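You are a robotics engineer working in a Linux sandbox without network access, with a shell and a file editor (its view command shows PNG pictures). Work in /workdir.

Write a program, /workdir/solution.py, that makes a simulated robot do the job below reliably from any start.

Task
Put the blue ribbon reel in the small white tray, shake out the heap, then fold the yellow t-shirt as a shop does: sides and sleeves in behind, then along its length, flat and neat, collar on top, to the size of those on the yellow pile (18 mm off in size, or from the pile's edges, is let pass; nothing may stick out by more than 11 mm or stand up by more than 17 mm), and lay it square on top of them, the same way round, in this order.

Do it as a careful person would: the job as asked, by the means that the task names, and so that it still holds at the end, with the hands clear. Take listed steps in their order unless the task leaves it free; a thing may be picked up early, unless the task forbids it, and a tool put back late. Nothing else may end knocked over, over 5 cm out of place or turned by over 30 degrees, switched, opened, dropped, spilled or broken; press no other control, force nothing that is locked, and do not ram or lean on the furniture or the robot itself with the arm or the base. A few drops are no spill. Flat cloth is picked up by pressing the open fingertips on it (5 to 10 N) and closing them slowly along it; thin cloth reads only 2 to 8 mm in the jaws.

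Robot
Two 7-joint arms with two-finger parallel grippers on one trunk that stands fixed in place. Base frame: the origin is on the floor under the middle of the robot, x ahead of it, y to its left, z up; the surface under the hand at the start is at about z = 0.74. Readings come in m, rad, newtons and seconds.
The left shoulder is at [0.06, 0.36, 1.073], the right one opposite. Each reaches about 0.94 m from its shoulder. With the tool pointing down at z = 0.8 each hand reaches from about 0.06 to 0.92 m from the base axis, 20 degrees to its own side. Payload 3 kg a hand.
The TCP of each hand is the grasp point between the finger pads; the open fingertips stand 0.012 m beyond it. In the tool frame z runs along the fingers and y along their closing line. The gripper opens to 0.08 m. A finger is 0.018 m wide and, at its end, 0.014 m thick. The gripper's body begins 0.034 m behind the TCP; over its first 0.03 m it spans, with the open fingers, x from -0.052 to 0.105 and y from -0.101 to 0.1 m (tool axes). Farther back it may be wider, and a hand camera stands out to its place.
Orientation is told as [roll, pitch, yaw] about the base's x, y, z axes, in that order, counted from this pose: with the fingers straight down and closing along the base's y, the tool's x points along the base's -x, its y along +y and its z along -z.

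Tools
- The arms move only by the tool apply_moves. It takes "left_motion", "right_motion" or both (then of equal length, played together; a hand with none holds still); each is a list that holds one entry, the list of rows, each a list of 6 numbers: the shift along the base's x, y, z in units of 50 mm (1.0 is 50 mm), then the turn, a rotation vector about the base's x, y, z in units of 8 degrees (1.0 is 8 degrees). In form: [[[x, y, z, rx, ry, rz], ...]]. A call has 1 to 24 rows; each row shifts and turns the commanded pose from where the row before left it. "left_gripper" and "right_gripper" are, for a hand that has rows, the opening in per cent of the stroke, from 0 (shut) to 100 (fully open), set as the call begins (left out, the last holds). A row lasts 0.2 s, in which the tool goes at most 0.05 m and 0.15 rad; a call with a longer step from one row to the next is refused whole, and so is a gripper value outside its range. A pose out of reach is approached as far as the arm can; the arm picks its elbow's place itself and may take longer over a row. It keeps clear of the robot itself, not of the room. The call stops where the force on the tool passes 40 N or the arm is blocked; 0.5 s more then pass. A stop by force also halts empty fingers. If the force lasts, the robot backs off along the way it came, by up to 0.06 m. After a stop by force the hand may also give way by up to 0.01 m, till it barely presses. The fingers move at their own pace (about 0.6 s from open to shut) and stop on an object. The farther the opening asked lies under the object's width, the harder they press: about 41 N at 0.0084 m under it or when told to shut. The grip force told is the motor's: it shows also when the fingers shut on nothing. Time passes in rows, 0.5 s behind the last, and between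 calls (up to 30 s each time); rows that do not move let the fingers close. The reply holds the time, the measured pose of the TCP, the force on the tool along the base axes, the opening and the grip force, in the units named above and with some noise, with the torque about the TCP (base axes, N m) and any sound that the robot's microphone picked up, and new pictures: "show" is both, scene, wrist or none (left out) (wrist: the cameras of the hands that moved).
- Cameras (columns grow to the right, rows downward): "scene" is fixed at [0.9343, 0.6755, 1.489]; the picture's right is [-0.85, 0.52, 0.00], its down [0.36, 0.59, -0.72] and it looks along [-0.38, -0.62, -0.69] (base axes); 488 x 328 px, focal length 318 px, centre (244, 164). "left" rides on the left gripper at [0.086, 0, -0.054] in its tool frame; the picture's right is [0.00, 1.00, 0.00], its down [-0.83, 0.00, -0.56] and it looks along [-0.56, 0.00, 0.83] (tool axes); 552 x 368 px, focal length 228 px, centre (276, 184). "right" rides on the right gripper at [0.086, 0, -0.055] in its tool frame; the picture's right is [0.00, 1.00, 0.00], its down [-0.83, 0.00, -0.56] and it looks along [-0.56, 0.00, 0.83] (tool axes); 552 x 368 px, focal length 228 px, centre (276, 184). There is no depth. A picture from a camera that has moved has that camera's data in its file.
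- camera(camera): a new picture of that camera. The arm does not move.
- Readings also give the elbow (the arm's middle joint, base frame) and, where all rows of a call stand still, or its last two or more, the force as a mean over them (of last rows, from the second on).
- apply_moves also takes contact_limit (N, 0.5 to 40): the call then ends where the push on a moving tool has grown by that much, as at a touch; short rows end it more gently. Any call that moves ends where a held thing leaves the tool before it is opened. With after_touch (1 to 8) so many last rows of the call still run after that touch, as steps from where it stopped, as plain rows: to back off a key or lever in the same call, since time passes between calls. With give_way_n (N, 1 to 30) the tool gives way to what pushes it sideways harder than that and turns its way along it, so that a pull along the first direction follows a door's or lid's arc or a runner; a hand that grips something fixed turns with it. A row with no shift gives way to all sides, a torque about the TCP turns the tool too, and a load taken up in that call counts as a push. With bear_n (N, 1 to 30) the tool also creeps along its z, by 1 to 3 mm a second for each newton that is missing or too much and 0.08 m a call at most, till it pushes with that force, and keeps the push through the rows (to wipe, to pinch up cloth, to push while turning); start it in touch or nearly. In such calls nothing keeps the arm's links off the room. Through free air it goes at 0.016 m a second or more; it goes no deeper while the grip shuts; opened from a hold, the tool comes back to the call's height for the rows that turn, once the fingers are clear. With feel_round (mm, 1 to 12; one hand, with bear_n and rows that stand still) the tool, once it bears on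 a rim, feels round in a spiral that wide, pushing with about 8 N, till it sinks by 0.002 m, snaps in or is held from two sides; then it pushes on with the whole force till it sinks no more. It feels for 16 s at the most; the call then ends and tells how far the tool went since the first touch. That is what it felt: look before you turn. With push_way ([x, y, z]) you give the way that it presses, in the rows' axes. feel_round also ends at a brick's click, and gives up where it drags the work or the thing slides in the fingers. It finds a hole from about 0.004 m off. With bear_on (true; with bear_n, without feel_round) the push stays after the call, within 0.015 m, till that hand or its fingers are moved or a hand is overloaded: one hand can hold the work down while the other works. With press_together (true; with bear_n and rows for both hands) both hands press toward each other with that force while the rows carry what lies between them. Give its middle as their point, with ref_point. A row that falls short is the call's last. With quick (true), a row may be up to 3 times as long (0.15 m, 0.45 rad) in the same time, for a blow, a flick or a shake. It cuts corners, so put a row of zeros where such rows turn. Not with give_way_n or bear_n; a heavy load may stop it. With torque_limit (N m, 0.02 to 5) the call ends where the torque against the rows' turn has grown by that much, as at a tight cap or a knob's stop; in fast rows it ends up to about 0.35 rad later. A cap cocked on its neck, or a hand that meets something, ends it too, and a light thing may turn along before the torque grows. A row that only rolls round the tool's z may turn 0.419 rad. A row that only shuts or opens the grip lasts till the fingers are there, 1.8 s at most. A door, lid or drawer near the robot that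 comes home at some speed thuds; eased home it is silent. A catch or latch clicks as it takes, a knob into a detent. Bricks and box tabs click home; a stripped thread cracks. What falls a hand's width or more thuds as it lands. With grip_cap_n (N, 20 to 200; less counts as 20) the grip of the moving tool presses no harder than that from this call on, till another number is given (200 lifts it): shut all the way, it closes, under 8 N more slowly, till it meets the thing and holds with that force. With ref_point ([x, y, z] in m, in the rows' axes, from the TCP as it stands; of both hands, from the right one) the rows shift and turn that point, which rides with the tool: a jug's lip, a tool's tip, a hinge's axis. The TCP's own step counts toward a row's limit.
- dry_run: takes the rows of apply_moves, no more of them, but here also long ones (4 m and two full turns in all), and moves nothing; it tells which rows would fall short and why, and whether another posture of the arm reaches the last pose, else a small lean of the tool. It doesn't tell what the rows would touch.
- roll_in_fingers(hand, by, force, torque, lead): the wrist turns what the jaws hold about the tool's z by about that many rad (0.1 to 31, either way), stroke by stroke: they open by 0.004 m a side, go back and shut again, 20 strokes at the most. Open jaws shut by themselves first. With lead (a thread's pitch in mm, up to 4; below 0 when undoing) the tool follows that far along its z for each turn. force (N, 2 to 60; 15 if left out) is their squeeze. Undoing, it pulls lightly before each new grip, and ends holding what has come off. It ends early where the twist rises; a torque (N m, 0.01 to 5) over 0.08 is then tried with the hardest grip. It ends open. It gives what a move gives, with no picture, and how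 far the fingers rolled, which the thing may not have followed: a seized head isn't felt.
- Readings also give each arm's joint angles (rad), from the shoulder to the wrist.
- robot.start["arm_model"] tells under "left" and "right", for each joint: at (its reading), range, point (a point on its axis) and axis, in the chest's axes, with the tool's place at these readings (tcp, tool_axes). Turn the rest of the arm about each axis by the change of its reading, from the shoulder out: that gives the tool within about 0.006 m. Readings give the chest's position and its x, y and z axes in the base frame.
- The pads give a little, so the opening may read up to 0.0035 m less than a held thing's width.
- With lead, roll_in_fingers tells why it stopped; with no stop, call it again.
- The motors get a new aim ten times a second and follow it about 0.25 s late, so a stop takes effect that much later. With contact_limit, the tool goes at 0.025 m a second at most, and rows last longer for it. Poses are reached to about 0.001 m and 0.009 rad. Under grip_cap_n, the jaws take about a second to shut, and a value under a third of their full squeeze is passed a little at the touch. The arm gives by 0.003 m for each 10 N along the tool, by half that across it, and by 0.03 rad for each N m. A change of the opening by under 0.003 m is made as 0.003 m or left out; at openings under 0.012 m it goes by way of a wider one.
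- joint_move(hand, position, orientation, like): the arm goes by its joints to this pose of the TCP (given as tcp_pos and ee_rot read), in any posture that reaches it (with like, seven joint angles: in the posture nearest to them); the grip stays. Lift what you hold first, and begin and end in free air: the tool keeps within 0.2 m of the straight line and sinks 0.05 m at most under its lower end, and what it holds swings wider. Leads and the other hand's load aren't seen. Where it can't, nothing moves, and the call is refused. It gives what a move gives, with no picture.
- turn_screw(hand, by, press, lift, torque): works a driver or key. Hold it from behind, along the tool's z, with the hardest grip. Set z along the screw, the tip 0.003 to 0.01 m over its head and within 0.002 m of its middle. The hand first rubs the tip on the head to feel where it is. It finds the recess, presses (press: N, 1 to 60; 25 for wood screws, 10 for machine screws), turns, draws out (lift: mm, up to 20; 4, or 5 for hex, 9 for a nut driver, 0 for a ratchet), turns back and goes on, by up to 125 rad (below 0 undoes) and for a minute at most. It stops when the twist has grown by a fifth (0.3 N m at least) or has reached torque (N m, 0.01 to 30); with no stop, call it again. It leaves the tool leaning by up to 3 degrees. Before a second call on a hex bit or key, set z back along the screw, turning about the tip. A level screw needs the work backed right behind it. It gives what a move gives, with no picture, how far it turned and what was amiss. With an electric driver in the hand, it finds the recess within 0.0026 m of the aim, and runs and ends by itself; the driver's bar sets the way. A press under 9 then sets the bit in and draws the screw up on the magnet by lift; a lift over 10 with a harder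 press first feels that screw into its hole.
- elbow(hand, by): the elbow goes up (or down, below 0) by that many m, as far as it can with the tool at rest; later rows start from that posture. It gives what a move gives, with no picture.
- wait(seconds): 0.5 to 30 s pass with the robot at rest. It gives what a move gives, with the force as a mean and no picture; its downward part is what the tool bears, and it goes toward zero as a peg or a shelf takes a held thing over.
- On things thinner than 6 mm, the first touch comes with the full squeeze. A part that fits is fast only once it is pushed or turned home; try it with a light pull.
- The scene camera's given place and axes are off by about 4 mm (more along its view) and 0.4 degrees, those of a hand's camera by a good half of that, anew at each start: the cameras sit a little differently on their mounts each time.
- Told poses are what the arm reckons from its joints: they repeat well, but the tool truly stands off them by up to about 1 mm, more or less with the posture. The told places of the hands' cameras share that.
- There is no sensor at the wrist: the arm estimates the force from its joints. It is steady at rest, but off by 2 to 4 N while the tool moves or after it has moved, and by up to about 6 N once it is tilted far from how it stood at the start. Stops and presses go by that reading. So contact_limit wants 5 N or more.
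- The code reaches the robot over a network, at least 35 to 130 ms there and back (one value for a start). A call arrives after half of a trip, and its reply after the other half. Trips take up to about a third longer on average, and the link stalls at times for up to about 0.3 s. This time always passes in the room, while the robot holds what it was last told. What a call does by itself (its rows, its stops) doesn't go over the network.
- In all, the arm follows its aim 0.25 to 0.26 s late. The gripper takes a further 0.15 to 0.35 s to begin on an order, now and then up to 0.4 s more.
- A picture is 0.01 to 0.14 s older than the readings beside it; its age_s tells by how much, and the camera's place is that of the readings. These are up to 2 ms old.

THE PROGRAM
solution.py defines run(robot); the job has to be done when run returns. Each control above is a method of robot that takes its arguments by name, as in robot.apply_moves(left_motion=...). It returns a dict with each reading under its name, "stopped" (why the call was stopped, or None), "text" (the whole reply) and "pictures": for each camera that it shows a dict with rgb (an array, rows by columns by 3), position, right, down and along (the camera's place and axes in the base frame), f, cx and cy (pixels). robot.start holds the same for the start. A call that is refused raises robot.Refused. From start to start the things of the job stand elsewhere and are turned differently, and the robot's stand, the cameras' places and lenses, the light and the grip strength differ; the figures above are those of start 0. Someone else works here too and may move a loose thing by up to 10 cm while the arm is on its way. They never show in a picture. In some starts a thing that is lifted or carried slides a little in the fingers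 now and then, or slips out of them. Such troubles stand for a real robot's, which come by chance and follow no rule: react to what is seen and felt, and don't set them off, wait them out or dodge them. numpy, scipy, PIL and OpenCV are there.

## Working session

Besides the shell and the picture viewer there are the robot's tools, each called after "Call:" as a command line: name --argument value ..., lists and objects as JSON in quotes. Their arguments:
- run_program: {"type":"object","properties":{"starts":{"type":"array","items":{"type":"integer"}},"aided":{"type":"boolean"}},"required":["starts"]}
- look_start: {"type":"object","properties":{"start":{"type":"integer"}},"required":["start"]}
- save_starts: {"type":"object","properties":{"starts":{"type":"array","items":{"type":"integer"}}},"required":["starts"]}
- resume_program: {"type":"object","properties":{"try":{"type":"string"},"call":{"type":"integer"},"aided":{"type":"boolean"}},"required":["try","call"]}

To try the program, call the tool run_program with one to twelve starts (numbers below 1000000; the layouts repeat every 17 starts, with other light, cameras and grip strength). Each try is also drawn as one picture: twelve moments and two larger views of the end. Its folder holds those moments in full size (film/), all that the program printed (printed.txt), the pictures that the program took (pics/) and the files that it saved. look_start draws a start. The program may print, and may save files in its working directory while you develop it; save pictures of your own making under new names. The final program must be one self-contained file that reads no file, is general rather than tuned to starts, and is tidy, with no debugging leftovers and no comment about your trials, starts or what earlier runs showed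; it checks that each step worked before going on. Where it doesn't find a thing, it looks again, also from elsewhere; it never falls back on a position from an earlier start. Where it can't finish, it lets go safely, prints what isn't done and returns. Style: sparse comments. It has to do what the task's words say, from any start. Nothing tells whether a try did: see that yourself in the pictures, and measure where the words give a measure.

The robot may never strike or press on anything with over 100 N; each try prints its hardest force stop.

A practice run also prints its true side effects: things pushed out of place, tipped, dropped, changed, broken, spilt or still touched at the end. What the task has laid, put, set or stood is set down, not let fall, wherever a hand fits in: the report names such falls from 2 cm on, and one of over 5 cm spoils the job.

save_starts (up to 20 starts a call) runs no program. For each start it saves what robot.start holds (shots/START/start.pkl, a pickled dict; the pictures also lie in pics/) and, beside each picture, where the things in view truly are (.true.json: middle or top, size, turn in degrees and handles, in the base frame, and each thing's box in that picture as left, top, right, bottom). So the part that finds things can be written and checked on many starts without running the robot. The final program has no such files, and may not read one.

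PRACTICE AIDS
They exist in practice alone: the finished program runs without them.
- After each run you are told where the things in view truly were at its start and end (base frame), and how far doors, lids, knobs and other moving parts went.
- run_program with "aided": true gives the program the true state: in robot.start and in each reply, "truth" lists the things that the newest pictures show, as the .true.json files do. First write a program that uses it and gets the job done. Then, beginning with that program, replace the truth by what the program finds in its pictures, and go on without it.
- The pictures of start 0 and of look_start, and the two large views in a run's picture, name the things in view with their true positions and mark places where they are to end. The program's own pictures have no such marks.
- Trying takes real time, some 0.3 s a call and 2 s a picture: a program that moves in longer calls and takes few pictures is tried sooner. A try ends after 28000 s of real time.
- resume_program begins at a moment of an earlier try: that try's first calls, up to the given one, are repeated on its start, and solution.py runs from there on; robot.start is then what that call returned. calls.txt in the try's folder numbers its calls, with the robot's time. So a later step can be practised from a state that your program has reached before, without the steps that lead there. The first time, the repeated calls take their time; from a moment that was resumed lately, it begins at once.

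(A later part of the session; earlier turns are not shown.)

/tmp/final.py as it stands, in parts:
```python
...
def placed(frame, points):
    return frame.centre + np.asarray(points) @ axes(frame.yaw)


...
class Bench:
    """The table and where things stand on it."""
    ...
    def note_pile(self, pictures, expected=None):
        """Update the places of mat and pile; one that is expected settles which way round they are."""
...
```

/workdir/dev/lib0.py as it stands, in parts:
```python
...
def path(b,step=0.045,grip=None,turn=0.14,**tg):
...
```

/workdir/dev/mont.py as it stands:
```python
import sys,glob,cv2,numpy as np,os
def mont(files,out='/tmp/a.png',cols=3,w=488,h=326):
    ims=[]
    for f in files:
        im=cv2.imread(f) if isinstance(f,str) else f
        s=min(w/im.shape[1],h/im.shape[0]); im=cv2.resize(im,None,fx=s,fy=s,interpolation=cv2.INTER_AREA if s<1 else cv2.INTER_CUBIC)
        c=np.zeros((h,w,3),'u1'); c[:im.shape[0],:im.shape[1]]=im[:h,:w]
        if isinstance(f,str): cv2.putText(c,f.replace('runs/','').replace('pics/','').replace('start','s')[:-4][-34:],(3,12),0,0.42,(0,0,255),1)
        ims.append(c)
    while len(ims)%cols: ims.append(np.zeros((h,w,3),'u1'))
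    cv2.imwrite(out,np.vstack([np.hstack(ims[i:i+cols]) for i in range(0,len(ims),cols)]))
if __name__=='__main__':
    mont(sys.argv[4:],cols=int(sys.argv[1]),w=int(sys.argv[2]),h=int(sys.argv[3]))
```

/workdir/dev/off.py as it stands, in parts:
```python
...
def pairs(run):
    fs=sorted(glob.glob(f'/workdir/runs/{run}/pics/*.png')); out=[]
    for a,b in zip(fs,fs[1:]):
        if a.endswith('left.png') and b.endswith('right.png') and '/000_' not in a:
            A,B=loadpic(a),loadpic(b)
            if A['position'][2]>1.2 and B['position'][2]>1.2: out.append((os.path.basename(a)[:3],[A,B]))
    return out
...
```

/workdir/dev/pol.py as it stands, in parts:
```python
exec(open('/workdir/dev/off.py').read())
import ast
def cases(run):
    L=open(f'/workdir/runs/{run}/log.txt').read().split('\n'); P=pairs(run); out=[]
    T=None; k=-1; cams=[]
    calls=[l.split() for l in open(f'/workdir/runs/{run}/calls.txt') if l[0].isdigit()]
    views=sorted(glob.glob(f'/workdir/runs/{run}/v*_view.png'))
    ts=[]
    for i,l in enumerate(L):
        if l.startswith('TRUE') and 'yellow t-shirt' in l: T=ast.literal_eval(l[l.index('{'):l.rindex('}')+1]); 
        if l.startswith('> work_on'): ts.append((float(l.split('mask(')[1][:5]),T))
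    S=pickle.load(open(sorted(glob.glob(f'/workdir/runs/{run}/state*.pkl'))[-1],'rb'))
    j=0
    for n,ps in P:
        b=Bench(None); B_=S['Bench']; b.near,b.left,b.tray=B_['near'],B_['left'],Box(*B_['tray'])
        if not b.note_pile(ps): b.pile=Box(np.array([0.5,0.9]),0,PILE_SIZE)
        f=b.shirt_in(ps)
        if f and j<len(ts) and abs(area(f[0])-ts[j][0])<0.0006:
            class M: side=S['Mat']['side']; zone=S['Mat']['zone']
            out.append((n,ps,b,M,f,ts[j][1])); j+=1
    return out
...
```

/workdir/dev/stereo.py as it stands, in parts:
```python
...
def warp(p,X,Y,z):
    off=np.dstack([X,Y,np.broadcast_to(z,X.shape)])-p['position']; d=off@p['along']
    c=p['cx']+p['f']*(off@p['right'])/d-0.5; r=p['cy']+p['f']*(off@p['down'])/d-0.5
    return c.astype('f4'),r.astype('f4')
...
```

```bash
cd /workdir; cat > dev/sum.sh <<'EOF'
#!/bin/sh
grep -v '^  #\|^TRUE\|^= pile\|^> lift \|^> slide\|^> look_at\|^> spread_by\|^> lift_by\|^> trail\|edge_line\|^> bring' /workdir/runs/$1/log.txt | sed 's/, 0.752\],R)/]/g; s/mask//g' | cut -c1-${2:-190}
EOF
chmod +x dev/sum.sh; dev/sum.sh 049_start34; python3 dev/mont.py 6 266 160 runs/049_start34/v*.png
```

```text
> survey real 1
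= seen_in [0.458, 0.07, 0.789]
= seen_in [0.458, 0.07, 0.789]
> pick [0.458, 0.07, 0.789] 0 real 6
= seen_in [0.456, 0.07, 0.789]
= seen_in [0.456, 0.07, 0.789]
> put 0 real 12
> make_room (0.040) real 29
> work_on (0.040) (0.000) real 59
= fit_shirt Lie([0.827, 0.287],72.4,m0.18,ov0.229)
> start_afresh (0.040) real 59
> work_on (0.070) (0.000) real 195
= fit_shirt Lie([0.574, 0.248],57.8,m0.23,ov0.390)
> spread {left:([0.758, 0.377],right:([0.557, -0.031]} 0.620 0.440 real 195
> work_on (0.129) (0.000) real 372
= fit_shirt Lie([0.715, 0.179],-0.8,m0.57,ov0.723)
= best_hold (0.095,True,({left:([0.518, 0.336],right:([0.491, 0.027]},0.311,0.460))
> spread {left:([0.518, 0.336],right:([0.491, 0.027]} 0.311 0.460 real 373
> work_on (0.162) (0.004) real 511
= fit_shirt Lie([0.614, 0.156],-179.9,m0.73,ov0.899)
= best_hold (0.539,False,({left:([0.405, 0.047],right:([0.831, 0.003]},0.432,0.390))
> spread {left:([0.405, 0.047],right:([0.831, 0.003]} 0.432 0.390 real 511
> work_on (0.148) (0.000) real 652
= fit_shirt Lie([0.626, 0.178],81.8,m0.61,ov0.809)
> spread {left:([0.563, 0.393],right:([0.504, -0.034]} 0.423 0.370 real 652
> work_on (0.131) (0.000) real 758
= fit_shirt Lie([0.644, 0.158],88.1,m0.59,ov0.727)
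> fold_near_side {left:([0.557, 0.365],right:([0.547, -0.06]} 0.423 real 758
> fold_far_side real 887
= fit_shirt Lie([0.484, 0.143],84.4,m0.96,ov0.963)
PROFILE half [99, 100, 101, 101, 102, 99, 100, 95] [167, 169, 170, 173, 175, 239, 246, 164] width [266, 269, 271, 274, 277, 338, 346, 259]
PROFILE strip [92, 98, 101, 102, 104, 101, 102, 99] [104, 101, 102, 102, 101, 99, 100, 104] width [196, 199, 203, 204, 205, 200, 202, 203]
= find_strip Box([0.486, 0.141],83.4,[0.493, 0.201])
> fold_onto_pile Box([0.486, 0.141],83.4,[0.493, 0.201]) real 963
> take_middle Box([0.485, 0.135],83.4,[0.493, 0.201]) real 976
GAPS 0.0068 0.0033
T patted own ( 100   25  62) (  91  -76  58) (  33   43  62) (  39  -47  58) neck ( 117   21  57) corners (-122  -95  58) (-116  109  64) (  85 -116  54) ( 106  113  53) top 0.82 real 1167
> check_packet real 1167
= packet_errors (0.010,0.016,0.022)
Folding the shirt again: the shirt does not lie square on the pile
> take_back real 1172
> set_down right [0.552, 0.15] real 1227
> work_on (0.041) (0.000) real 1281
= fit_shirt Lie([0.401, 0.035],168.8,m0.21,ov0.228)
> start_afresh (0.041) real 1281
> work_on (0.062) (0.000) real 1374
= fit_shirt Lie([0.687, 0.155],132.8,m0.24,ov0.324)
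> spread {left:([0.758, 0.39],right:([0.432, 0.077]} 0.620 0.440 real 1375
> work_on (0.103) (0.000) real 1469
= fit_shirt Lie([0.783, 0.154],56.6,m0.44,ov0.579)
= best_hold (0.494,True,({left:([0.652, 0.377],right:([0.575, 0.036]},0.343,0.440))
> spread {left:([0.652, 0.377],right:([0.575, 0.036]} 0.343 0.440 real 1469
> work_on (0.153) (0.003) real 1564
= fit_shirt Lie([0.625, 0.13],111.2,m0.54,ov0.851)
> fold_near_side {left:([0.462, 0.285],right:([0.594, -0.061]} 0.423 real 1564
Shaking the shirt out again: a move was stopped: stopped in row 4 (right hand): the held thing left the tool; the commanded pose is now the measured one
> let_go real 1595
> work_on (0.066) (0.000) real 1662
= fit_shirt Lie([0.729, 0.129],154.1,m0.33,ov0.366)
> start_afresh (0.066) real 1662
> work_on (0.062) (0.000) real 1749
= fit_shirt Lie([0.723, 0.134],149.1,m0.26,ov0.352)
> spread {left:([0.749, 0.379],right:([0.508, -0.01]} 0.620 0.440 real 1750
> work_on (0.103) (0.000) real 1856
= fit_shirt Lie([0.794, 0.164],69.5,m0.45,ov0.550)
= best_hold (0.308,True,({left:([0.754, 0.384],right:([0.628, -0.002]},0.423,0.370))
> spread {left:([0.754, 0.384],right:([0.628, -0.002]} 0.423 0.370 real 1856
> work_on (0.137) (0.001) real 1953
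= fit_shirt Lie([0.63, 0.146],91.8,m0.61,ov0.751)
> fold_near_side {left:([0.531, 0.34],right:([0.543, -0.083]} 0.423 real 1953
> fold_far_side real 2034
= fit_shirt Lie([0.489, 0.151],82.6,m0.92,ov0.949)
PROFILE half [102, 100, 99, 98, 97, 99, 101, 102] [168, 169, 170, 170, 173, 240, 248, 161] width [270, 269, 269, 268, 270, 339, 349, 263]
PROFILE strip [104, 104, 103, 103, 101, 102, 104, 105] [101, 101, 101, 98, 97, 98, 100, 103] width [205, 205, 204, 201, 198, 200, 204, 208]
= find_strip Box([0.493, 0.142],82.6,[0.497, 0.2])
> fold_onto_pile Box([0.493, 0.142],82.6,[0.497, 0.2]) real 2117
> take_middle Box([0.492, 0.136],82.6,[0.497, 0.2]) real 2128
GAPS 0.0057 0.004
T patted own ( 101   56  52) (  99  -66  58) (  36   46  64) (  45  -38  57) neck ( 118   21  48) corners (-116  -95  53) (-121  101  68) ( 112  -91  72) ( 102  122  53) top 0.818 real 2330
> check_packet real 2330
= packet_errors (0.014,0.011,0.019)
Folding the shirt again: the shirt does not lie square on the pile
> take_back real 2336
Taking the shirt back again: a pinch came up empty
> let_go real 2369
> set_down right [0.552, 0.15] real 2469
> work_on (0.030) (0.000) real 2524
= fit_shirt Lie([0.694, -0.0],-64.1,m0.16,ov0.168)
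> start_afresh (0.030) real 2524
> work_on (0.073) (0.001) real 2616
= fit_shirt Lie([0.511, 0.268],-36.6,m0.26,ov0.397)
> spread {left:([0.738, 0.383],right:([0.46, 0.011]} 0.620 0.440 real 2616
> work_on (0.094) (0.003) real 2738
= fit_shirt Lie([0.781, 0.221],58.8,m0.31,ov0.530)
> spread {left:([0.59, 0.088],right:([0.812, -0.076]} 0.620 0.440 real 2738
> work_on (0.149) (0.004) real 2904
= fit_shirt Lie([0.592, 0.145],-174.7,m0.60,ov0.842)
= best_hold (0.250,False,({left:([0.415, 0.063],right:([0.806, 0.022]},0.432,0.390))
> spread {left:([0.415, 0.063],right:([0.806, 0.022]} 0.432 0.390 real 2905
Traceback (most recent call last):
  File "solution.py", line 1413, in fold_shirt
    shirt.fold_and_stack(heap)
    ~~~~~~~~~~~~~~~~~~~~^^^^^^
  File "solution.py", line 1388, in fold_and_stack
    strip = self.shake_out_and_fold_sides()
  File "solution.py", line 1269, in shake_out_and_fold_sides
    , flower = self.bench.look_at_shirt(self.zone)
                   ~~~~~~~~~~~~~~~~~~~~~~~~^^^^^^^^^^^
  File "solution.py", line 739, in look_at_shirt
    pictures = self.views(*place)
  File "solution.py", line 1492, in _views2
    r = _views(self, *a, **k)
  File "solution.py", line 668, in views
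    pictures = [arms.picture(hand) for hand in HANDS]
                ~~~~~~~~~~~~^^^^^^
  File "solution.py", line 191, in picture
    return self.robot.camera(camera=camera)["pictures"][camera]
           ~~~~~~~~~~~~~~~~~^^^^^^^^^^^^^^^
  File "solution.py", line 1439, in call
    if time.time() - _T0 > LIMIT[0] and name == 'camera': raise RuntimeError('dev time limit')
                                                          ^^^^^^^^^^^^^^^^^^^^^^^^^^^^^^^^^^^^
RuntimeError: dev time limit

During handling of the above exception, another exception occurred:

Traceback (most recent call last):
  File "solution.py", line 1519, in run
    try: _run(Spy(robot))
         ~~~~^^^^^^^^^^^^
  File "solution.py", line 1425, in run
    attempt(lambda: fold_shirt(bench), "the shirt does not lie folded on the pile")
    ~~~~~~~^^^^^^^^^^^^^^^^^^^^^^^^^^^^^^^^^^^^^^^^^^^^^^^^^^^^^^^^^^^^^^^^^^^^^^^^
  File "solution.py", line 1401, in attempt
    step()
    ~~~~^^
  File "solution.py", line 1425, in <lambda>
    attempt(lambda: fold_shirt(bench), "the shirt does not lie folded on the pile")
                    ~~~~~~~~~~^^^^^^^
  File "solution.py", line 1418, in fold_shirt
    attempt(mat.bring_home, "the pile is not back in its place")
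    ~~~~~~~^^^^^^^^^^^^^^^^^^^^^^^^^^^^^^^^^^^^^^^^^^^^^^^^^^^^^
  File "solution.py", line 1401, in attempt
    step()
    ~~~~^^
  File "solution.py", line 990, in bring_home
    self.bench.look_at_pile(self.bench.mat)
    ~~~~~~~~~~~~~~~~~~~~~~~^^^^^^^^^^^^^^^^
  File "solution.py", line 1481, in g
    r = f(*a, **k)
  File "solution.py", line 707, in look_at_pile
    pictures = self.views(*place)
  File "solution.py", line 1492, in _views2
    r = _views(self, *a, **k)
  File "solution.py", line 668, in views
    pictures = [arms.picture(hand) for hand in HANDS]
                ~~~~~~~~~~~~^^^^^^
  File "solution.py", line 191, in picture
    return self.robot.camera(camera=camera)["pictures"][camera]
           ~~~~~~~~~~~~~~~~~^^^^^^^^^^^^^^^
  File "solution.py", line 1439, in call
    if time.time() - _T0 > LIMIT[0] and name == 'camera': raise RuntimeError('dev time limit')
                                                          ^^^^^^^^^^^^^^^^^^^^^^^^^^^^^^^^^^^^
RuntimeError: dev time limit
```

View /tmp/a.png

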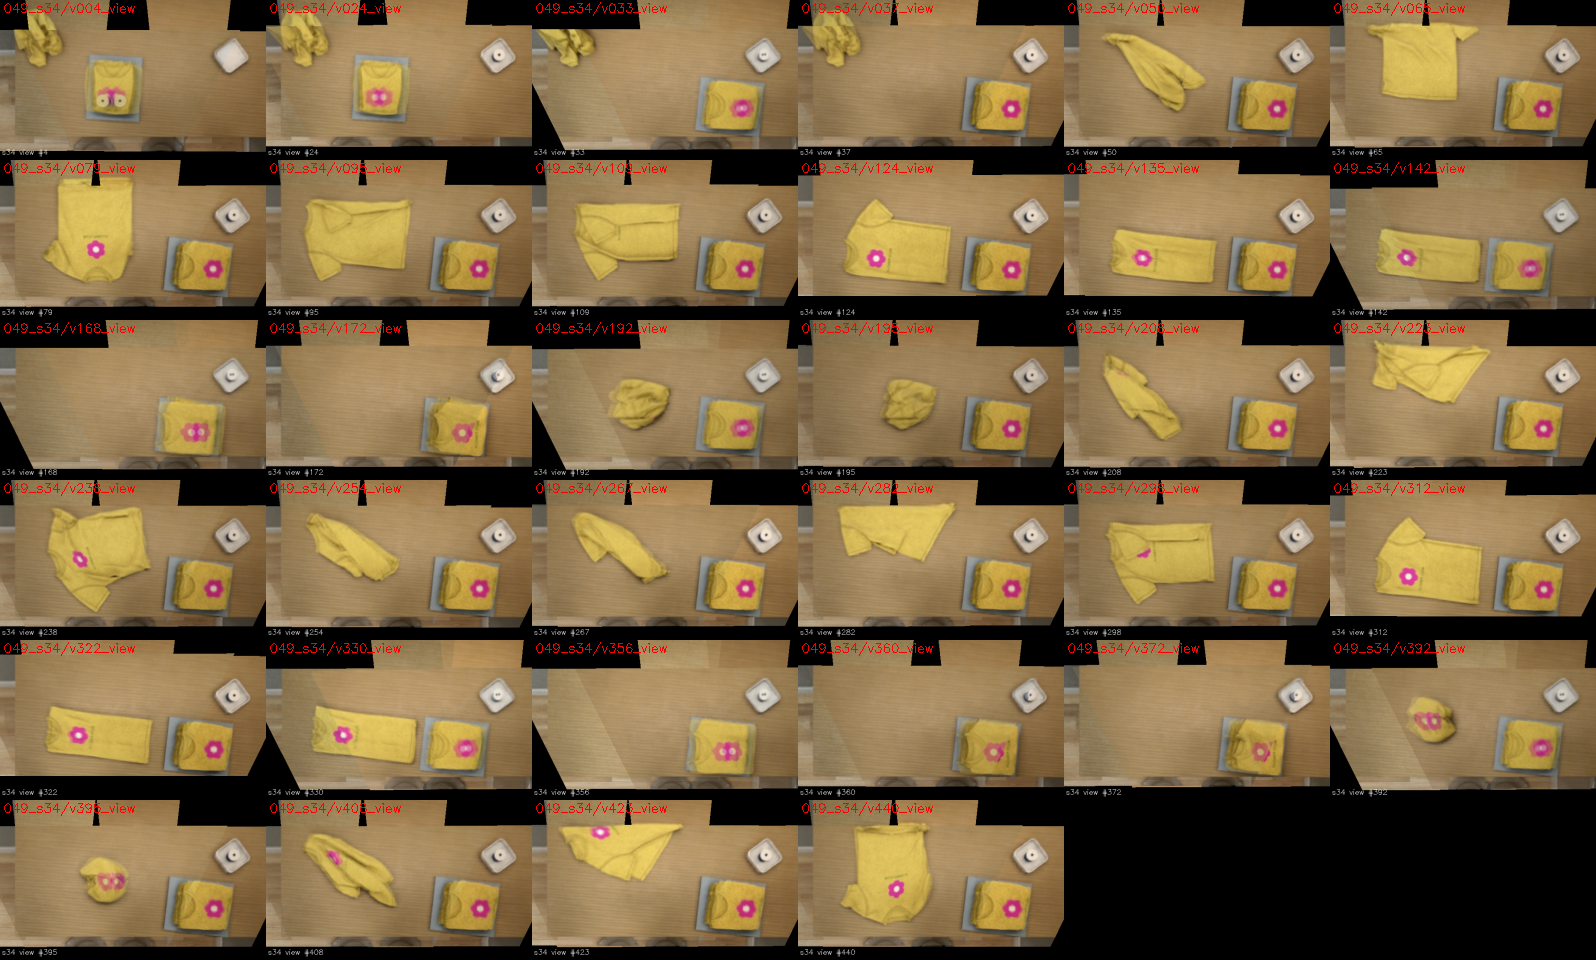

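```bash
cd /workdir; for s in 36 40 44; do echo == $s; dev/sum.sh 049_start$s | grep -v '^ \|^Trace\|seen_in\|^$\|PROFILE half' | cut -c1-175; done
```

```text
== 36
> survey real 1
> pick [0.412, 0.14, 0.789] 0 real 7
> put 0 real 14
> make_room (0.032) real 37
> work_on (0.033) (0.000) real 67
= fit_shirt Lie([0.484, 0.597],0.6,m0.22,ov0.188)
> start_afresh (0.033) real 68
> work_on (0.067) (0.000) real 213
= fit_shirt Lie([0.525, 0.237],53.8,m0.25,ov0.382)
> spread {left:([0.703, 0.379],right:([0.512, -0.031]} 0.620 0.440 real 213
> work_on (0.127) (0.000) real 384
= fit_shirt Lie([0.727, 0.175],1.0,m0.56,ov0.703)
= best_hold (0.115,True,({left:([0.518, 0.318],right:([0.511, 0.016]},0.311,0.460))
> spread {left:([0.518, 0.318],right:([0.511, 0.016]} 0.311 0.460 real 384
> work_on (0.162) (0.004) real 514
= fit_shirt Lie([0.596, 0.16],179.4,m0.81,ov0.924)
> fold_near_side {left:([0.397, 0.069],right:([0.81, 0.063]} 0.423 real 514
Shaking the shirt out again: a move was stopped: stopped in row 5 (left hand): the arm was blocked; the commanded pose is now the measured one
> let_go real 586
> work_on (0.043) (0.000) real 615
= fit_shirt Lie([0.559, 0.124],-96.8,m0.25,ov0.237)
> start_afresh (0.043) real 615
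> work_on (0.063) (0.000) real 769
= fit_shirt Lie([0.671, 0.126],144.3,m0.24,ov0.356)
> spread {left:([0.711, 0.363],right:([0.476, 0.005]} 0.620 0.440 real 769
> work_on (0.102) (0.000) real 899
= fit_shirt Lie([0.776, 0.139],91.7,m0.44,ov0.566)
= best_hold (0.267,True,({left:([0.686, 0.339],right:([0.683, -0.072]},0.423,0.370))
> spread {left:([0.686, 0.339],right:([0.683, -0.072]} 0.423 0.370 real 900
> work_on (0.070) (0.000) real 1029
= fit_shirt Lie([0.747, 0.167],94.4,m0.28,ov0.380)
> start_afresh (0.070) real 1029
> work_on (0.077) (0.000) real 1140
= fit_shirt Lie([0.469, 0.209],-114.1,m0.29,ov0.432)
> spread {left:([0.691, 0.365],right:([0.327, 0.02]} 0.620 0.440 real 1140
> work_on (0.109) (0.003) real 1284
= fit_shirt Lie([0.777, 0.187],141.5,m0.46,ov0.584)
= best_hold (0.616,False,({left:([0.783, 0.449],right:([0.535, 0.069]},0.490,0.380))
> spread {left:([0.783, 0.449],right:([0.535, 0.069]} 0.490 0.380 real 1284
> work_on (0.133) (0.000) real 1397
= fit_shirt Lie([0.632, 0.151],-1.3,m0.61,ov0.748)
= best_hold (0.066,True,({left:([0.421, 0.3],right:([0.396, 0.0]},0.311,0.460))
> spread {left:([0.421, 0.3],right:([0.396, 0.0]} 0.311 0.460 real 1397
> work_on (0.160) (0.004) real 1468
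= fit_shirt Lie([0.596, 0.158],-179.7,m0.78,ov0.919)
> fold_near_side {left:([0.401, 0.068],right:([0.805, 0.071]} 0.423 real 1468
Shaking the shirt out again: a move was stopped: stopped in row 5 (left hand): the arm was blocked; the commanded pose is now the measured one
> let_go real 1529
> work_on (0.048) (0.000) real 1548
= fit_shirt Lie([0.802, 0.125],80.2,m0.26,ov0.268)
> start_afresh (0.048) real 1548
> work_on (0.064) (0.000) real 1643
= fit_shirt Lie([0.665, 0.164],142.1,m0.28,ov0.359)
> spread {left:([0.715, 0.414],right:([0.475, 0.042]} 0.620 0.440 real 1644
> work_on (0.097) (0.000) real 1770
= fit_shirt Lie([0.797, 0.178],-123.0,m0.44,ov0.530)
= best_hold (0.481,True,({left:([0.797, 0.453],right:([0.601, 0.076]},0.432,0.390))
> spread {left:([0.797, 0.453],right:([0.601, 0.076]} 0.432 0.390 real 1771
> work_on (0.140) (0.000) real 1851
= fit_shirt Lie([0.626, 0.106],-82.6,m0.61,ov0.778)
= best_hold (0.053,False,({left:([0.514, 0.313],right:([0.555, -0.105]},0.423,0.370))
> spread {left:([0.514, 0.313],right:([0.555, -0.105]} 0.423 0.370 real 1852
> work_on (0.134) (0.000) real 1942
= fit_shirt Lie([0.628, 0.147],-89.8,m0.60,ov0.739)
= best_hold (0.030,True,({left:([0.533, 0.373],right:([0.534, -0.054]},0.423,0.370))
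> spread {left:([0.533, 0.373],right:([0.534, -0.054]} 0.423 0.370 real 1943
> work_on (0.133) (0.000) real 2025
= fit_shirt Lie([0.64, 0.138],-88.4,m0.56,ov0.728)
= best_hold (0.025,False,({left:([0.541, 0.357],right:([0.544, -0.068]},0.423,0.370))
> spread {left:([0.541, 0.357],right:([0.544, -0.068]} 0.423 0.370 real 2026
> work_on (0.130) (0.000) real 2125
= fit_shirt Lie([0.639, 0.149],-88.8,m0.60,ov0.728)
= best_hold (0.000,True,({left:([0.542, 0.372],right:([0.546, -0.055]},0.423,0.370))
> spread {left:([0.542, 0.372],right:([0.546, -0.055]} 0.423 0.370 real 2126
> work_on (0.132) (0.000) real 2221
= fit_shirt Lie([0.638, 0.137],-86.0,m0.60,ov0.731)
= best_hold (0.026,False,({left:([0.532, 0.353],right:([0.552, -0.069]},0.423,0.370))
> spread {left:([0.532, 0.353],right:([0.552, -0.069]} 0.423 0.370 real 2222
> work_on (0.129) (0.000) real 2331
= fit_shirt Lie([0.638, 0.145],-86.9,m0.57,ov0.727)
= best_hold (0.031,True,({left:([0.533, 0.363],right:([0.551, -0.055]},0.423,0.370))
> spread {left:([0.533, 0.363],right:([0.551, -0.055]} 0.423 0.370 real 2332
> work_on (0.128) (0.000) real 2424
> start_afresh (0.128) real 2424
> work_on (0.066) (0.001) real 2521
= fit_shirt Lie([0.475, 0.189],-108.3,m0.21,ov0.372)
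> spread {left:([0.686, 0.375],right:([0.395, -0.004]} 0.620 0.440 real 2521
> work_on (0.106) (0.001) real 2650
= fit_shirt Lie([0.77, 0.174],137.7,m0.47,ov0.573)
= best_hold (0.471,False,({left:([0.554, 0.245],right:([0.797, -0.083]},0.432,0.390))
> spread {left:([0.554, 0.245],right:([0.797, -0.083]} 0.432 0.390 real 2651
> work_on (0.135) (0.000) real 2766
= fit_shirt Lie([0.651, 0.195],90.7,m0.51,ov0.738)
> spread {left:([0.562, 0.393],right:([0.562, -0.027]} 0.423 0.370 real 2766
> work_on (0.132) (0.000) real 2907
= fit_shirt Lie([0.627, 0.15],89.3,m0.59,ov0.734)
> fold_near_side {left:([0.538, 0.352],right:([0.531, -0.073]} 0.423 real 2907
Shaking the shirt out again: a move was stopped: stopped in row 6 (left hand): the force on the tool passed its limit at 40 N (the readings are from after the stop); the comma
> let_go real 2958
> let_go real 2977
<run_path>.Trouble: the shirt would not lie flat
During handling of the above exception, another exception occurred:
RuntimeError: dev time limit
== 40
> survey real 1
> pick [0.468, 0.22, 0.789] 0 real 6
> put 0 real 12
> make_room (0.032) real 30
Trying the mat again: a move was stopped: stopped in row 2 (left hand): the held thing left the tool; the commanded pose is now the measured one
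> work_on (0.032) (0.000) real 69
= fit_shirt Lie([0.686, 0.66],-10.0,m0.16,ov0.188)
> start_afresh (0.032) real 69
> work_on (0.066) (0.000) real 210
= fit_shirt Lie([0.574, 0.243],50.6,m0.21,ov0.376)
> spread {left:([0.756, 0.379],right:([0.549, -0.023]} 0.620 0.440 real 210
> work_on (0.126) (0.000) real 363
= fit_shirt Lie([0.723, 0.174],-0.8,m0.57,ov0.699)
= best_hold (0.096,True,({left:([0.519, 0.329],right:([0.501, 0.021]},0.311,0.460))
> spread {left:([0.519, 0.329],right:([0.501, 0.021]} 0.311 0.460 real 363
> work_on (0.155) (0.004) real 482
= fit_shirt Lie([0.608, 0.165],177.7,m0.60,ov0.879)
= best_hold (0.445,False,({left:([0.404, 0.065],right:([0.801, 0.063]},0.423,0.370))
> spread {left:([0.404, 0.065],right:([0.801, 0.063]} 0.423 0.370 real 482
> work_on (0.124) (0.000) real 616
= fit_shirt Lie([0.638, 0.156],91.3,m0.46,ov0.694)
> spread {left:([0.541, 0.355],right:([0.553, -0.036]} 0.423 0.370 real 616
> work_on (0.132) (0.000) real 759
= fit_shirt Lie([0.637, 0.147],90.4,m0.60,ov0.741)
> fold_near_side {left:([0.538, 0.347],right:([0.545, -0.075]} 0.423 real 759
> fold_far_side real 898
= fit_shirt Lie([0.485, 0.148],83.7,m0.91,ov0.956)
PROFILE strip [102, 101, 101, 101, 100, 100, 101, 99] [99, 100, 97, 97, 98, 98, 101, 102] width [201, 201, 198, 198, 198, 198, 202, 201]
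= find_strip Box([0.487, 0.14],82.9,[0.49, 0.198])
> fold_onto_pile Box([0.487, 0.14],82.9,[0.49, 0.198]) real 972
> take_middle Box([0.486, 0.134],82.9,[0.49, 0.198]) real 984
GAPS 0.0043 0.0022
Folding the shirt again: a move was stopped: stopped in row 4 (left hand): the arm was blocked (arm near the other arm); the commanded pose is now the measured one
> take_back real 1135
Taking the shirt back again: a pinch came up empty
> let_go real 1150
> set_down right [0.55, 0.15] real 1219
> work_on (0.028) (0.000) real 1275
= fit_shirt Lie([0.476, 0.277],-115.7,m0.18,ov0.156)
> start_afresh (0.028) real 1275
> work_on (0.062) (0.001) real 1380
= fit_shirt Lie([0.518, 0.278],-42.4,m0.26,ov0.343)
> spread {left:([0.758, 0.364],right:([0.434, 0.079]} 0.620 0.440 real 1381
> work_on (0.092) (0.000) real 1518
= fit_shirt Lie([0.778, 0.176],60.5,m0.25,ov0.518)
> spread {left:([0.577, 0.046],right:([0.797, -0.082]} 0.620 0.440 real 1518
> work_on (0.127) (0.003) real 1626
= fit_shirt Lie([0.566, 0.168],-176.3,m0.44,ov0.692)
= best_hold (1.256,True,({left:([0.348, 0.078],right:([0.791, 0.096]},0.423,0.370))
> start_afresh (0.127) real 1626
> work_on (0.045) (0.000) real 1720
= fit_shirt Lie([0.536, 0.342],-23.7,m0.25,ov0.250)
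> start_afresh (0.045) real 1721
> work_on (0.085) (0.000) real 1824
= fit_shirt Lie([0.678, 0.129],146.3,m0.36,ov0.461)
> spread {left:([0.76, 0.388],right:([0.472, -0.01]} 0.620 0.440 real 1824
> work_on (0.100) (0.000) real 1940
= fit_shirt Lie([0.782, 0.151],125.3,m0.39,ov0.522)
= best_hold (0.428,True,({left:([0.585, 0.261],right:([0.786, -0.115]},0.432,0.390))
> spread {left:([0.585, 0.261],right:([0.786, -0.115]} 0.432 0.390 real 1940
> work_on (0.073) (0.000) real 2036
= fit_shirt Lie([0.551, 0.19],95.0,m0.27,ov0.399)
> start_afresh (0.073) real 2036
> work_on (0.055) (0.000) real 2137
= fit_shirt Lie([0.714, 0.142],150.8,m0.21,ov0.318)
> spread {left:([0.739, 0.397],right:([0.502, -0.013]} 0.620 0.440 real 2137
> work_on (0.105) (0.001) real 2258
= fit_shirt Lie([0.766, 0.157],133.6,m0.48,ov0.570)
= best_hold (0.484,False,({left:([0.56, 0.233],right:([0.781, -0.125]},0.432,0.390))
> spread {left:([0.56, 0.233],right:([0.781, -0.125]} 0.432 0.390 real 2259
> work_on (0.126) (0.000) real 2346
= fit_shirt Lie([0.645, 0.199],88.8,m0.44,ov0.699)
> spread {left:([0.558, 0.397],right:([0.569, -0.021]} 0.423 0.370 real 2346
> work_on (0.121) (0.000) real 2424
= fit_shirt Lie([0.653, 0.16],88.5,m0.38,ov0.622)
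= best_hold (0.309,False,({left:([0.545, 0.35],right:([0.567, -0.048]},0.423,0.370))
> spread {left:([0.545, 0.35],right:([0.567, -0.048]} 0.423 0.370 real 2425
> work_on (0.086) (0.000) real 2511
= fit_shirt Lie([0.712, 0.166],102.7,m0.43,ov0.487)
= best_hold (0.063,True,({left:([0.57, 0.341],right:([0.604, -0.072]},0.432,0.390))
> spread {left:([0.57, 0.341],right:([0.604, -0.072]} 0.432 0.390 real 2512
> work_on (0.120) (0.000) real 2599
= fit_shirt Lie([0.632, 0.179],-133.1,m0.31,ov0.657)
> start_afresh (0.120) real 2599
> work_on (0.064) (0.000) real 2705
= fit_shirt Lie([0.48, 0.232],-25.9,m0.30,ov0.333)
> spread {left:([0.75, 0.377],right:([0.469, -0.021]} 0.620 0.440 real 2705
Shaking the shirt out again: a pinch came up empty
> let_go real 2720
> work_on (0.064) (0.000) real 2736
= fit_shirt Lie([0.479, 0.233],-26.9,m0.31,ov0.336)
> start_afresh (0.064) real 2736
> work_on (0.062) (0.000) real 2904
= fit_shirt Lie([0.477, 0.239],-120.9,m0.23,ov0.341)
> spread {left:([0.753, 0.379],right:([0.403, 0.032]} 0.620 0.440 real 2904
RuntimeError: dev time limit
During handling of the above exception, another exception occurred:
RuntimeError: dev time limit
== 44
> survey real 1
> pick [0.556, 0.052, 0.789] 0 real 6
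> put 0 real 12
> make_room (0.038) real 28
> work_on (0.039) (0.000) real 64
= fit_shirt Lie([0.882, 0.195],75.8,m0.16,ov0.224)
> start_afresh (0.039) real 64
> work_on (0.068) (0.000) real 187
= fit_shirt Lie([0.527, 0.23],-34.7,m0.34,ov0.362)
> spread {left:([0.748, 0.362],right:([0.474, -0.004]} 0.620 0.440 real 187
> work_on (0.114) (0.002) real 362
= fit_shirt Lie([0.817, 0.113],139.3,m0.49,ov0.602)
= best_hold (0.479,False,({left:([0.606, 0.174],right:([0.839, -0.161]},0.432,0.390))
> spread {left:([0.606, 0.174],right:([0.839, -0.161]} 0.432 0.390 real 362
> work_on (0.135) (0.000) real 517
= fit_shirt Lie([0.685, 0.161],84.0,m0.46,ov0.763)
= best_hold (0.538,True,({left:([0.607, 0.373],right:([0.567, -0.053]},0.423,0.370))
> spread {left:([0.607, 0.373],right:([0.567, -0.053]} 0.423 0.370 real 518
> work_on (0.143) (0.000) real 648
= fit_shirt Lie([0.649, 0.147],79.3,m0.66,ov0.796)
> fold_near_side {left:([0.59, 0.361],right:([0.514, -0.061]} 0.423 real 648
> fold_far_side real 751
= fit_shirt Lie([0.524, 0.146],82.5,m0.94,ov0.953)
PROFILE strip [105, 106, 105, 103, 102, 103, 105, 104] [102, 99, 101, 101, 101, 100, 102, 105] width [207, 205, 206, 204, 203, 203, 207, 209]
= find_strip Box([0.53, 0.142],82.3,[0.491, 0.203])
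> fold_onto_pile Box([0.53, 0.142],82.3,[0.491, 0.203]) real 824
> take_middle Box([0.529, 0.136],82.3,[0.491, 0.203]) real 839
GAPS 0.0061 0.0036
T patted own (  93   43  57) (  88  -60  58) (  43   45  63) (  35  -28  55) neck ( 118   12  48) corners (-120 -104  62) (-120  106  58) ( 115  -94  70) ( 104  115  56) top 0
> check_packet real 1033
= packet_errors (0.017,0.015,0.015)
```

```bash
cd /workdir; cat > dev/pv2.py <<'EOF'
exec(open('/workdir/dev/off.py').read())
rows=[]
for run in sys.argv[1:]:
    L=open(f'/workdir/runs/{run}/log.txt').read().split('\n'); P=pairs(run)
    calls=[l.split() for l in open(f'/workdir/runs/{run}/calls.txt') if l[:1].isdigit()]
    ns=[]; last=0
    for l in L:
        if l.startswith('  #'): last=int(l.split()[0][1:])
        if l.startswith('= packet_errors'): ns.append((last,l[16:]))
    views=[int(os.path.basename(v)[1:4]) for v in sorted(glob.glob(f'/workdir/runs/{run}/v*_view.png'))]
    assert len(views)==len(P),(len(views),len(P))
    for n,txt in ns:
        ps=P[[i for i,v in enumerate(views) if v>n][0]][1]
        b=Bench(None); b.note_pile(ps)
        a=np.arange(0.16,-0.16,-0.001); U,V=np.meshgrid(a,a,indexing='ij'); Q=placed(b.mat,np.dstack([U,V]))
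        import stereo as ST
        ims=[cv2.remap(p['rgb'],*ST.warp(p,Q[...,0],Q[...,1],0.805),cv2.INTER_LINEAR)[...,::-1].copy() for p in ps]
        for im in ims:
            for m,c in ((0,(255,0,0)),(18,(0,0,255))): cv2.rectangle(im,(160-107-m,160-122-m),(160+107+m,160+122+m),c,1)
        im=np.hstack(ims).copy(); cv2.putText(im,run+' '+str(n)+' '+txt,(4,14),0,0.45,(255,255,255),1); rows.append(im)
if len(rows)>1 and len(rows)%2: rows.append(0*rows[0])
im=rows[0] if len(rows)==1 else np.vstack([np.hstack(rows[i:i+2]) for i in range(0,len(rows),2)])
cv2.imwrite('/tmp/a.png',cv2.resize(im,None,fx=1.15,fy=1.15))
EOF
python3 dev/pv2.py 049_start34 049_start36 049_start40 049_start44
```

```text
(no output)
```

View /tmp/a.png

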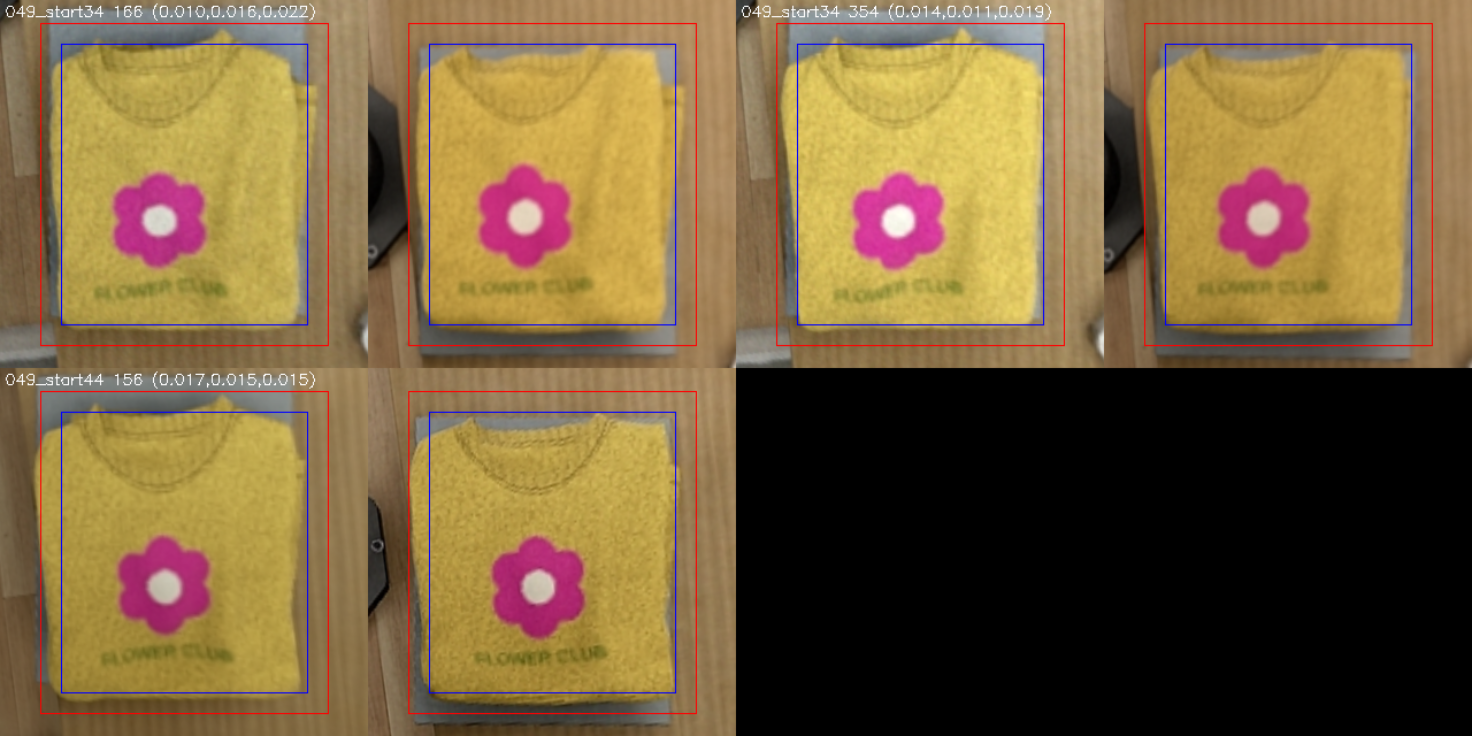

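```bash
cd /workdir; f=runs/049_start36/log.txt; for n in $(grep -n 'Shaking the shirt out again' $f | cut -d: -f1); do sed -n "$((n-7)),$((n))p" $f | cut -c1-200,330-620; echo; done; f=runs/049_start40/log.txt;  n=$(grep -n 'Folding the shirt again' $f | cut -d: -f1); sed -n "$((n-20)),$((n+14))p" $f | cut -c1-250; grep '= pile' runs/049_start36/log.txt | tail -1
```

```text
  #82 t=179.5 left_gr=45.0 right_g=45.0 l [0.396, 0.11, 0.961] [0, 0, -1] F[-1.0, 1.4, 0.0] g0.0363 r [0.81, 0.022, 0.96] [1, 34, 180] F[1.2, 0.6, -1.8] g0.0356  
  #83 t=181.6 left_gr=45.0 right_g=45.0 l [0.397, 0.069, 0.763] [0, 0, -1] F[-0.9, 0.4, 0.3] g0.0363 r [0.803, 0.063, 0.763] [-5, 41, 177] F[1.9, 1.1, 0.5] g0.0356  
  #84 t=183.0 bear_n=7 l [0.397, 0.069, 0.755] [0, 0, -1] F[-0.7, -0.3, 3.8] g0.0363 r [0.809, 0.065, 0.761] [-5, 41, 177] F[-2.1, 0.8, 6.4] g0.0356  
  #85 t=185.9 bear_n=7 left_gr=0.0 right_g=0.0 l [0.397, 0.069, 0.755] [0, 0, -1] F[1.2, 1.6, 7.4] g0.0037 r [0.812, 0.064, 0.76] [-5, 41, 178] F[1.1, -1.6, 8.2] g0.0020  
  #86 t=191.3  l [0.58, 0.328, 1.167] [0, 0, -97] F[-0.9, -0.5, -0.3] g0.0035 r [0.53, -0.084, 1.164] [0, 0, 83] F[-1.1, -0.3, -1.3] g0.0020  
  #87 t=193.9 quick=True l [0.58, 0.329, 1.167] [0, 0, -97] F[1.1, 0.9, -1.7] g0.0035 r [0.53, -0.084, 1.165] [0, 0, 83] F[-1.2, 0.2, -0.7] g0.0020  
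  #88 t=195.4  l [0.699, 0.316, 1.152] [0, 0, -97] F[-0.7, -0.2, 0.1] g0.0035 r [0.649, -0.1, 1.152] [0, 0, 83] F[-2.3, 2.2, -1.7] g0.0020 stopped in row 5 (left hand): the arm was blocked; the command; the commanded pose is now the measured one
Shaking the shirt out again: a move was stopped: stopped in row 5 (left hand): the arm was blocked; the commanded pose is now the measured one

  #199 t=466.5 bear_n=7 l [0.4, 0.068, 0.755] [0, 0, 0] F[-0.9, 1.5, 6.0] g0.0361 r [0.804, 0.073, 0.761] [-3, 40, 179] F[-1.7, 2.2, 7.1] g0.0359  
  #200 t=468.5 bear_n=7 left_gr=0.0 right_g=0.0 l [0.401, 0.067, 0.755] [0, 0, 0] F[-1.2, 1.9, 7.9] g0.0033 r [0.806, 0.072, 0.76] [-4, 40, 179] F[-0.9, -0.7, 8.6] g0.0029  
  #201 t=472.9  l [0.58, 0.323, 1.168] [0, 0, -97] F[0.0, 0.9, -2.1] g0.0033 r [0.529, -0.079, 1.164] [0, 0, 83] F[0.6, -0.2, -2.4] g0.0026  
  #202 t=474.2 contact=7 r [0.527, -0.097, 1.164] [0, 0, 83] F[-0.3, 0.1, -3.7] g0.0026  
  #203 t=475.2  l [0.581, 0.332, 1.17] [0, 0, -97] F[0.1, 0.2, -1.0] g0.0033 r [0.53, -0.087, 1.169] [0, 0, 83] F[0.2, 0.2, -1.0] g0.0026  
  #204 t=477.8 quick=True l [0.581, 0.332, 1.17] [0, 0, -97] F[-0.3, -0.2, 0.0] g0.0033 r [0.529, -0.088, 1.17] [0, 0, 83] F[-1.0, -0.7, -2.1] g0.0026  
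  #205 t=479.3  l [0.698, 0.321, 1.153] [0, 0, -97] F[0.0, 0.7, 0.0] g0.0033 r [0.648, -0.105, 1.15] [0, 0, 83] F[1.5, 1.1, -3.5] g0.0026 stopped in row 5 (left hand): the arm was blocked; the commandd; the commanded pose is now the measured one
Shaking the shirt out again: a move was stopped: stopped in row 5 (left hand): the arm was blocked; the commanded pose is now the measured one

  #401 t=958.2 left_gr=45.0 right_g=45.0 l [0.538, 0.393, 0.96] [0, 0, -91] F[-1.2, 0.8, -0.6] g0.0361 r [0.531, -0.112, 0.96] [0, 0, 89] F[0.7, 0.0, -0.5] g0.0354  
  #402 t=960.2 left_gr=45.0 right_g=45.0 l [0.538, 0.352, 0.763] [0, 0, -91] F[-1.2, 0.4, 0.1] g0.0361 r [0.531, -0.073, 0.764] [0, 0, 89] F[0.3, -0.1, -1.4] g0.0354  
  #403 t=961.5 bear_n=7 l [0.539, 0.352, 0.755] [0, 0, -91] F[-2.2, 0.5, 6.2] g0.0359 r [0.531, -0.072, 0.755] [0, 0, 89] F[-1.2, -1.8, 7.3] g0.0356  
  #404 t=963.3 bear_n=7 left_gr=0.0 right_g=0.0 l [0.54, 0.352, 0.755] [0, 0, -91] F[-1.2, 0.1, 7.2] g0.0033 r [0.532, -0.071, 0.755] [0, 0, 89] F[0.2, -1.2, 9.2] g0.0029  
  #405 t=965.9  l [0.58, 0.333, 1.167] [0, 0, -96] F[-0.8, 0.4, -1.3] g0.0033 r [0.528, -0.09, 1.165] [0, 0, 83] F[0.7, -1.2, -1.7] g0.0029  
  #406 t=968.5 quick=True l [0.58, 0.332, 1.167] [0, 0, -97] F[-0.7, -0.2, -1.3] g0.0033 r [0.528, -0.089, 1.166] [0, 0, 83] F[1.6, 1.0, -0.5] g0.0029  
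  #407 t=970.1  l [0.715, 0.319, 1.149] [0, 0, -97] F[-1.1, -0.4, -1.3] g0.0033 r [0.665, -0.107, 1.15] [0, 0, 83] F[0.6, -0.4, -0.7] g0.0029 stopped in row 6 (left hand): the force on the tool passedething, up to 36 N / stopped in row 6 (left hand): the force on the tool passed its limit at 40 N (the readings are from after the stop); the commanded pose is now the measured one
Shaking the shirt out again: a move was stopped: stopped in row 6 (left hand): the force on the tool passed its limit at 40 N (the readings are from after the stop); the commanded pose is now the meas

> take_middle Box([0.486, 0.134],82.9,[0.49, 0.198]) real 984
  #152 t=333.0 joint_move {'hand': 'left', 'position': [0.5, 0.36, 1.07], 'orientation': [0, 0, 0], 'like': [0, -0.3, 0, 2.4, 0, 1.0, 0]} lbow: [0.0231, -0.3491, 1.397] / chest position: [-0.0001, 0.0001, 1.0732] / chest axes: [[1.0, 0.0001, 0.0001],
  #153 t=334.6 joint_move {'hand': 'right', 'position': [0.5, -0.36, 1.07], 'orientation': [0, 0, 0], 'like': [0, -0.3, 0, 2.4, 0, 1.0, 0]} 1.045, 0.0] / right_elbow: [0.0391, -0.36, 1.399] / chest position: [-0.0, 0.0001, 1.0732] / chest axes: [[1.0
  #154 t=339.7 right_g=55.0 left_gr=55.0 l [0.396, 0.305, 0.999] [0, 15, -7] F[0.3, 1.0, 1.1] g0.0440 r [0.58, -0.038, 1.001] [0, -10, 173] F[1.1, -2.9, 0.8] g0.0437  
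  #155 t=342.1 right_g=55.0 r [0.583, 0.122, 0.768] [0, -10, 172] F[3.1, -1.3, 1.9] g0.0437  
  #156 t=343.5 bear_n=7 r [0.582, 0.122, 0.763] [0, -10, 172] F[2.7, -2.5, 1.6] g0.0437  
  #157 t=344.8 bear_n=7 r [0.581, 0.122, 0.758] [0, -10, 172] F[1.0, -3.4, 2.5] g0.0437  
  #158 t=346.2 bear_n=7 r [0.581, 0.122, 0.757] [0, -10, 172] F[2.1, -2.1, 6.1] g0.0437  
  #159 t=349.3 bear_n=7 right_g=0.0 r [0.581, 0.122, 0.756] [0, -10, 172] F[2.6, -2.8, 6.7] g0.0022  
  #160 t=350.7  r [0.585, 0.117, 0.77] [-22, -25, -177] F[2.4, -1.9, 0.0] g0.0022  
  #161 t=352.4  l [0.397, 0.145, 0.869] [0, 15, -7] F[0.2, 1.7, -0.3] g0.0440  
  #162 t=354.0 left_gr=55.0 l [0.401, 0.145, 0.768] [0, 15, -7] F[-0.9, 0.4, 0.6] g0.0440  
  #163 t=355.4 bear_n=7 l [0.398, 0.145, 0.76] [0, 15, -7] F[-0.1, -0.6, 1.3] g0.0440  
  #164 t=356.7 bear_n=7 l [0.398, 0.145, 0.759] [0, 15, -7] F[0.8, 1.1, 7.1] g0.0440  
  #165 t=360.1 bear_n=7 left_gr=0.0 l [0.398, 0.145, 0.758] [0, 14, -7] F[0.7, 0.9, 6.9] g0.0043  
GAPS 0.0043 0.0022
  #166 t=366.0  l [0.333, -0.334, 0.835] [-4, 0, -6] F[-0.3, 0.2, -0.1] g0.0040 r [0.522, -0.358, 0.838] [-6, -8, 174] F[1.4, -0.3, -0.6] g0.0022  
  #167 t=367.0  l [0.329, -0.374, 0.83] [-4, -2, -6] F[2.1, 1.3, -0.6] g0.0040 r [0.518, -0.396, 0.832] [-4, -6, 174] F[1.4, -1.0, 0.7] g0.0022  
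  #168 t=368.7 left_gr=40.0 right_g=40.0 l [0.328, -0.373, 0.829] [-4, -2, -6] F[0.6, 0.7, -0.5] g0.0322 r [0.517, -0.397, 0.832] [-4, -6, 174] F[1.8, -0.1, 0.5] g0.0322  
  #169 t=370.0  l [0.323, -0.409, 0.842] [-9, -5, -6] F[-0.5, 1.2, 1.4] g0.0322 r [0.514, -0.43, 0.845] [-4, -6, 174] F[-0.1, -1.8, 1.1] g0.0322 stopped in row 4 (left hand): the arm was blocked (arm near the other arm); the commanded pose is now the
Folding the shirt again: a move was stopped: stopped in row 4 (left hand): the arm was blocked (arm near the other arm); the commanded pose is now the measured one
> take_back real 1135
  #170 t=371.6 left_gr=100.0 right_g=100.0 l [0.324, -0.407, 0.876] [-9, -5, -6] F[-0.4, 0.2, -0.2] g0.0797 r [0.513, -0.431, 0.878] [-4, -6, 174] F[0.5, -2.8, -1.0] g0.0800  
  #171 t=377.5 left_gr=100.0 right_g=100.0 l [0.469, 0.25, 1.221] [0, 10, 0] F[-0.9, 0.3, 0.4] g0.0797 r [0.47, -0.25, 1.221] [0, 10, 0] F[2.5, -1.4, 0.1] g0.0800  
  #172 t=378.6 elbow {'hand': 'right', 'by': 0.3}
TRUE  yellow t-shirt {'own_corners': [[0.395, -0.178, 0.798], [0.49, -0.185, 0.798], [0.39, -0.242, 0.802], [0.481, -0.245, 0.798]], 'neck': [0.434, -0.165, 0.79], 'lies_open': 0.29, 'top_z': 0.82, 'centre': [0.431, -0.285, 0.8], 'corners': [[0.323, 
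= pile True Box([0.434, -0.28],84.0,[0.3, 0.25]) Box([0.431, -0.28],84.0,[0.244, 0.215]) near/left 0.30000000000000004 0.6280000000000001
> lift right [0.439, -0.201, 0.789] 70 0.040 real 1143
  #175 t=381.2  l [0.44, 0.501, 1.079] [0, 0, 0] F[0.7, -0.7, 0.8] g0.0797  
  #176 t=383.8 right_g=70.0 r [0.439, -0.201, 0.841] [0, 0, 23] F[1.3, -2.1, 2.2] g0.0561  
  #177 t=385.2 bear_n=7 r [0.439, -0.201, 0.837] [0, 0, 23] F[0.5, -1.4, 2.4] g0.0561  
  #178 t=386.5 bear_n=7 r [0.439, -0.201, 0.832] [0, 0, 23] F[2.0, -2.1, 3.3] g0.0561  
  #179 t=387.9 bear_n=7 r [0.439, -0.201, 0.829] [0, 0, 23] F[1.2, -2.0, 3.8] g0.0561  
  #180 t=389.2 bear_n=7 r [0.439, -0.201, 0.826] [0, 0, 23] F[2.8, -2.6, 3.2] g0.0561  
  #181 t=391.2 bear_n=7 right_g=0.0 r [0.438, -0.201, 0.822] [0, 0, 23] F[1.0, -2.2, 1.8] g0.0000  
= pile True Box([0.432, -0.324],83.5,[0.3, 0.25]) Box([0.431, -0.326],83.5,[0.244, 0.215]) near/left 0.248 0.5820000000000001
```

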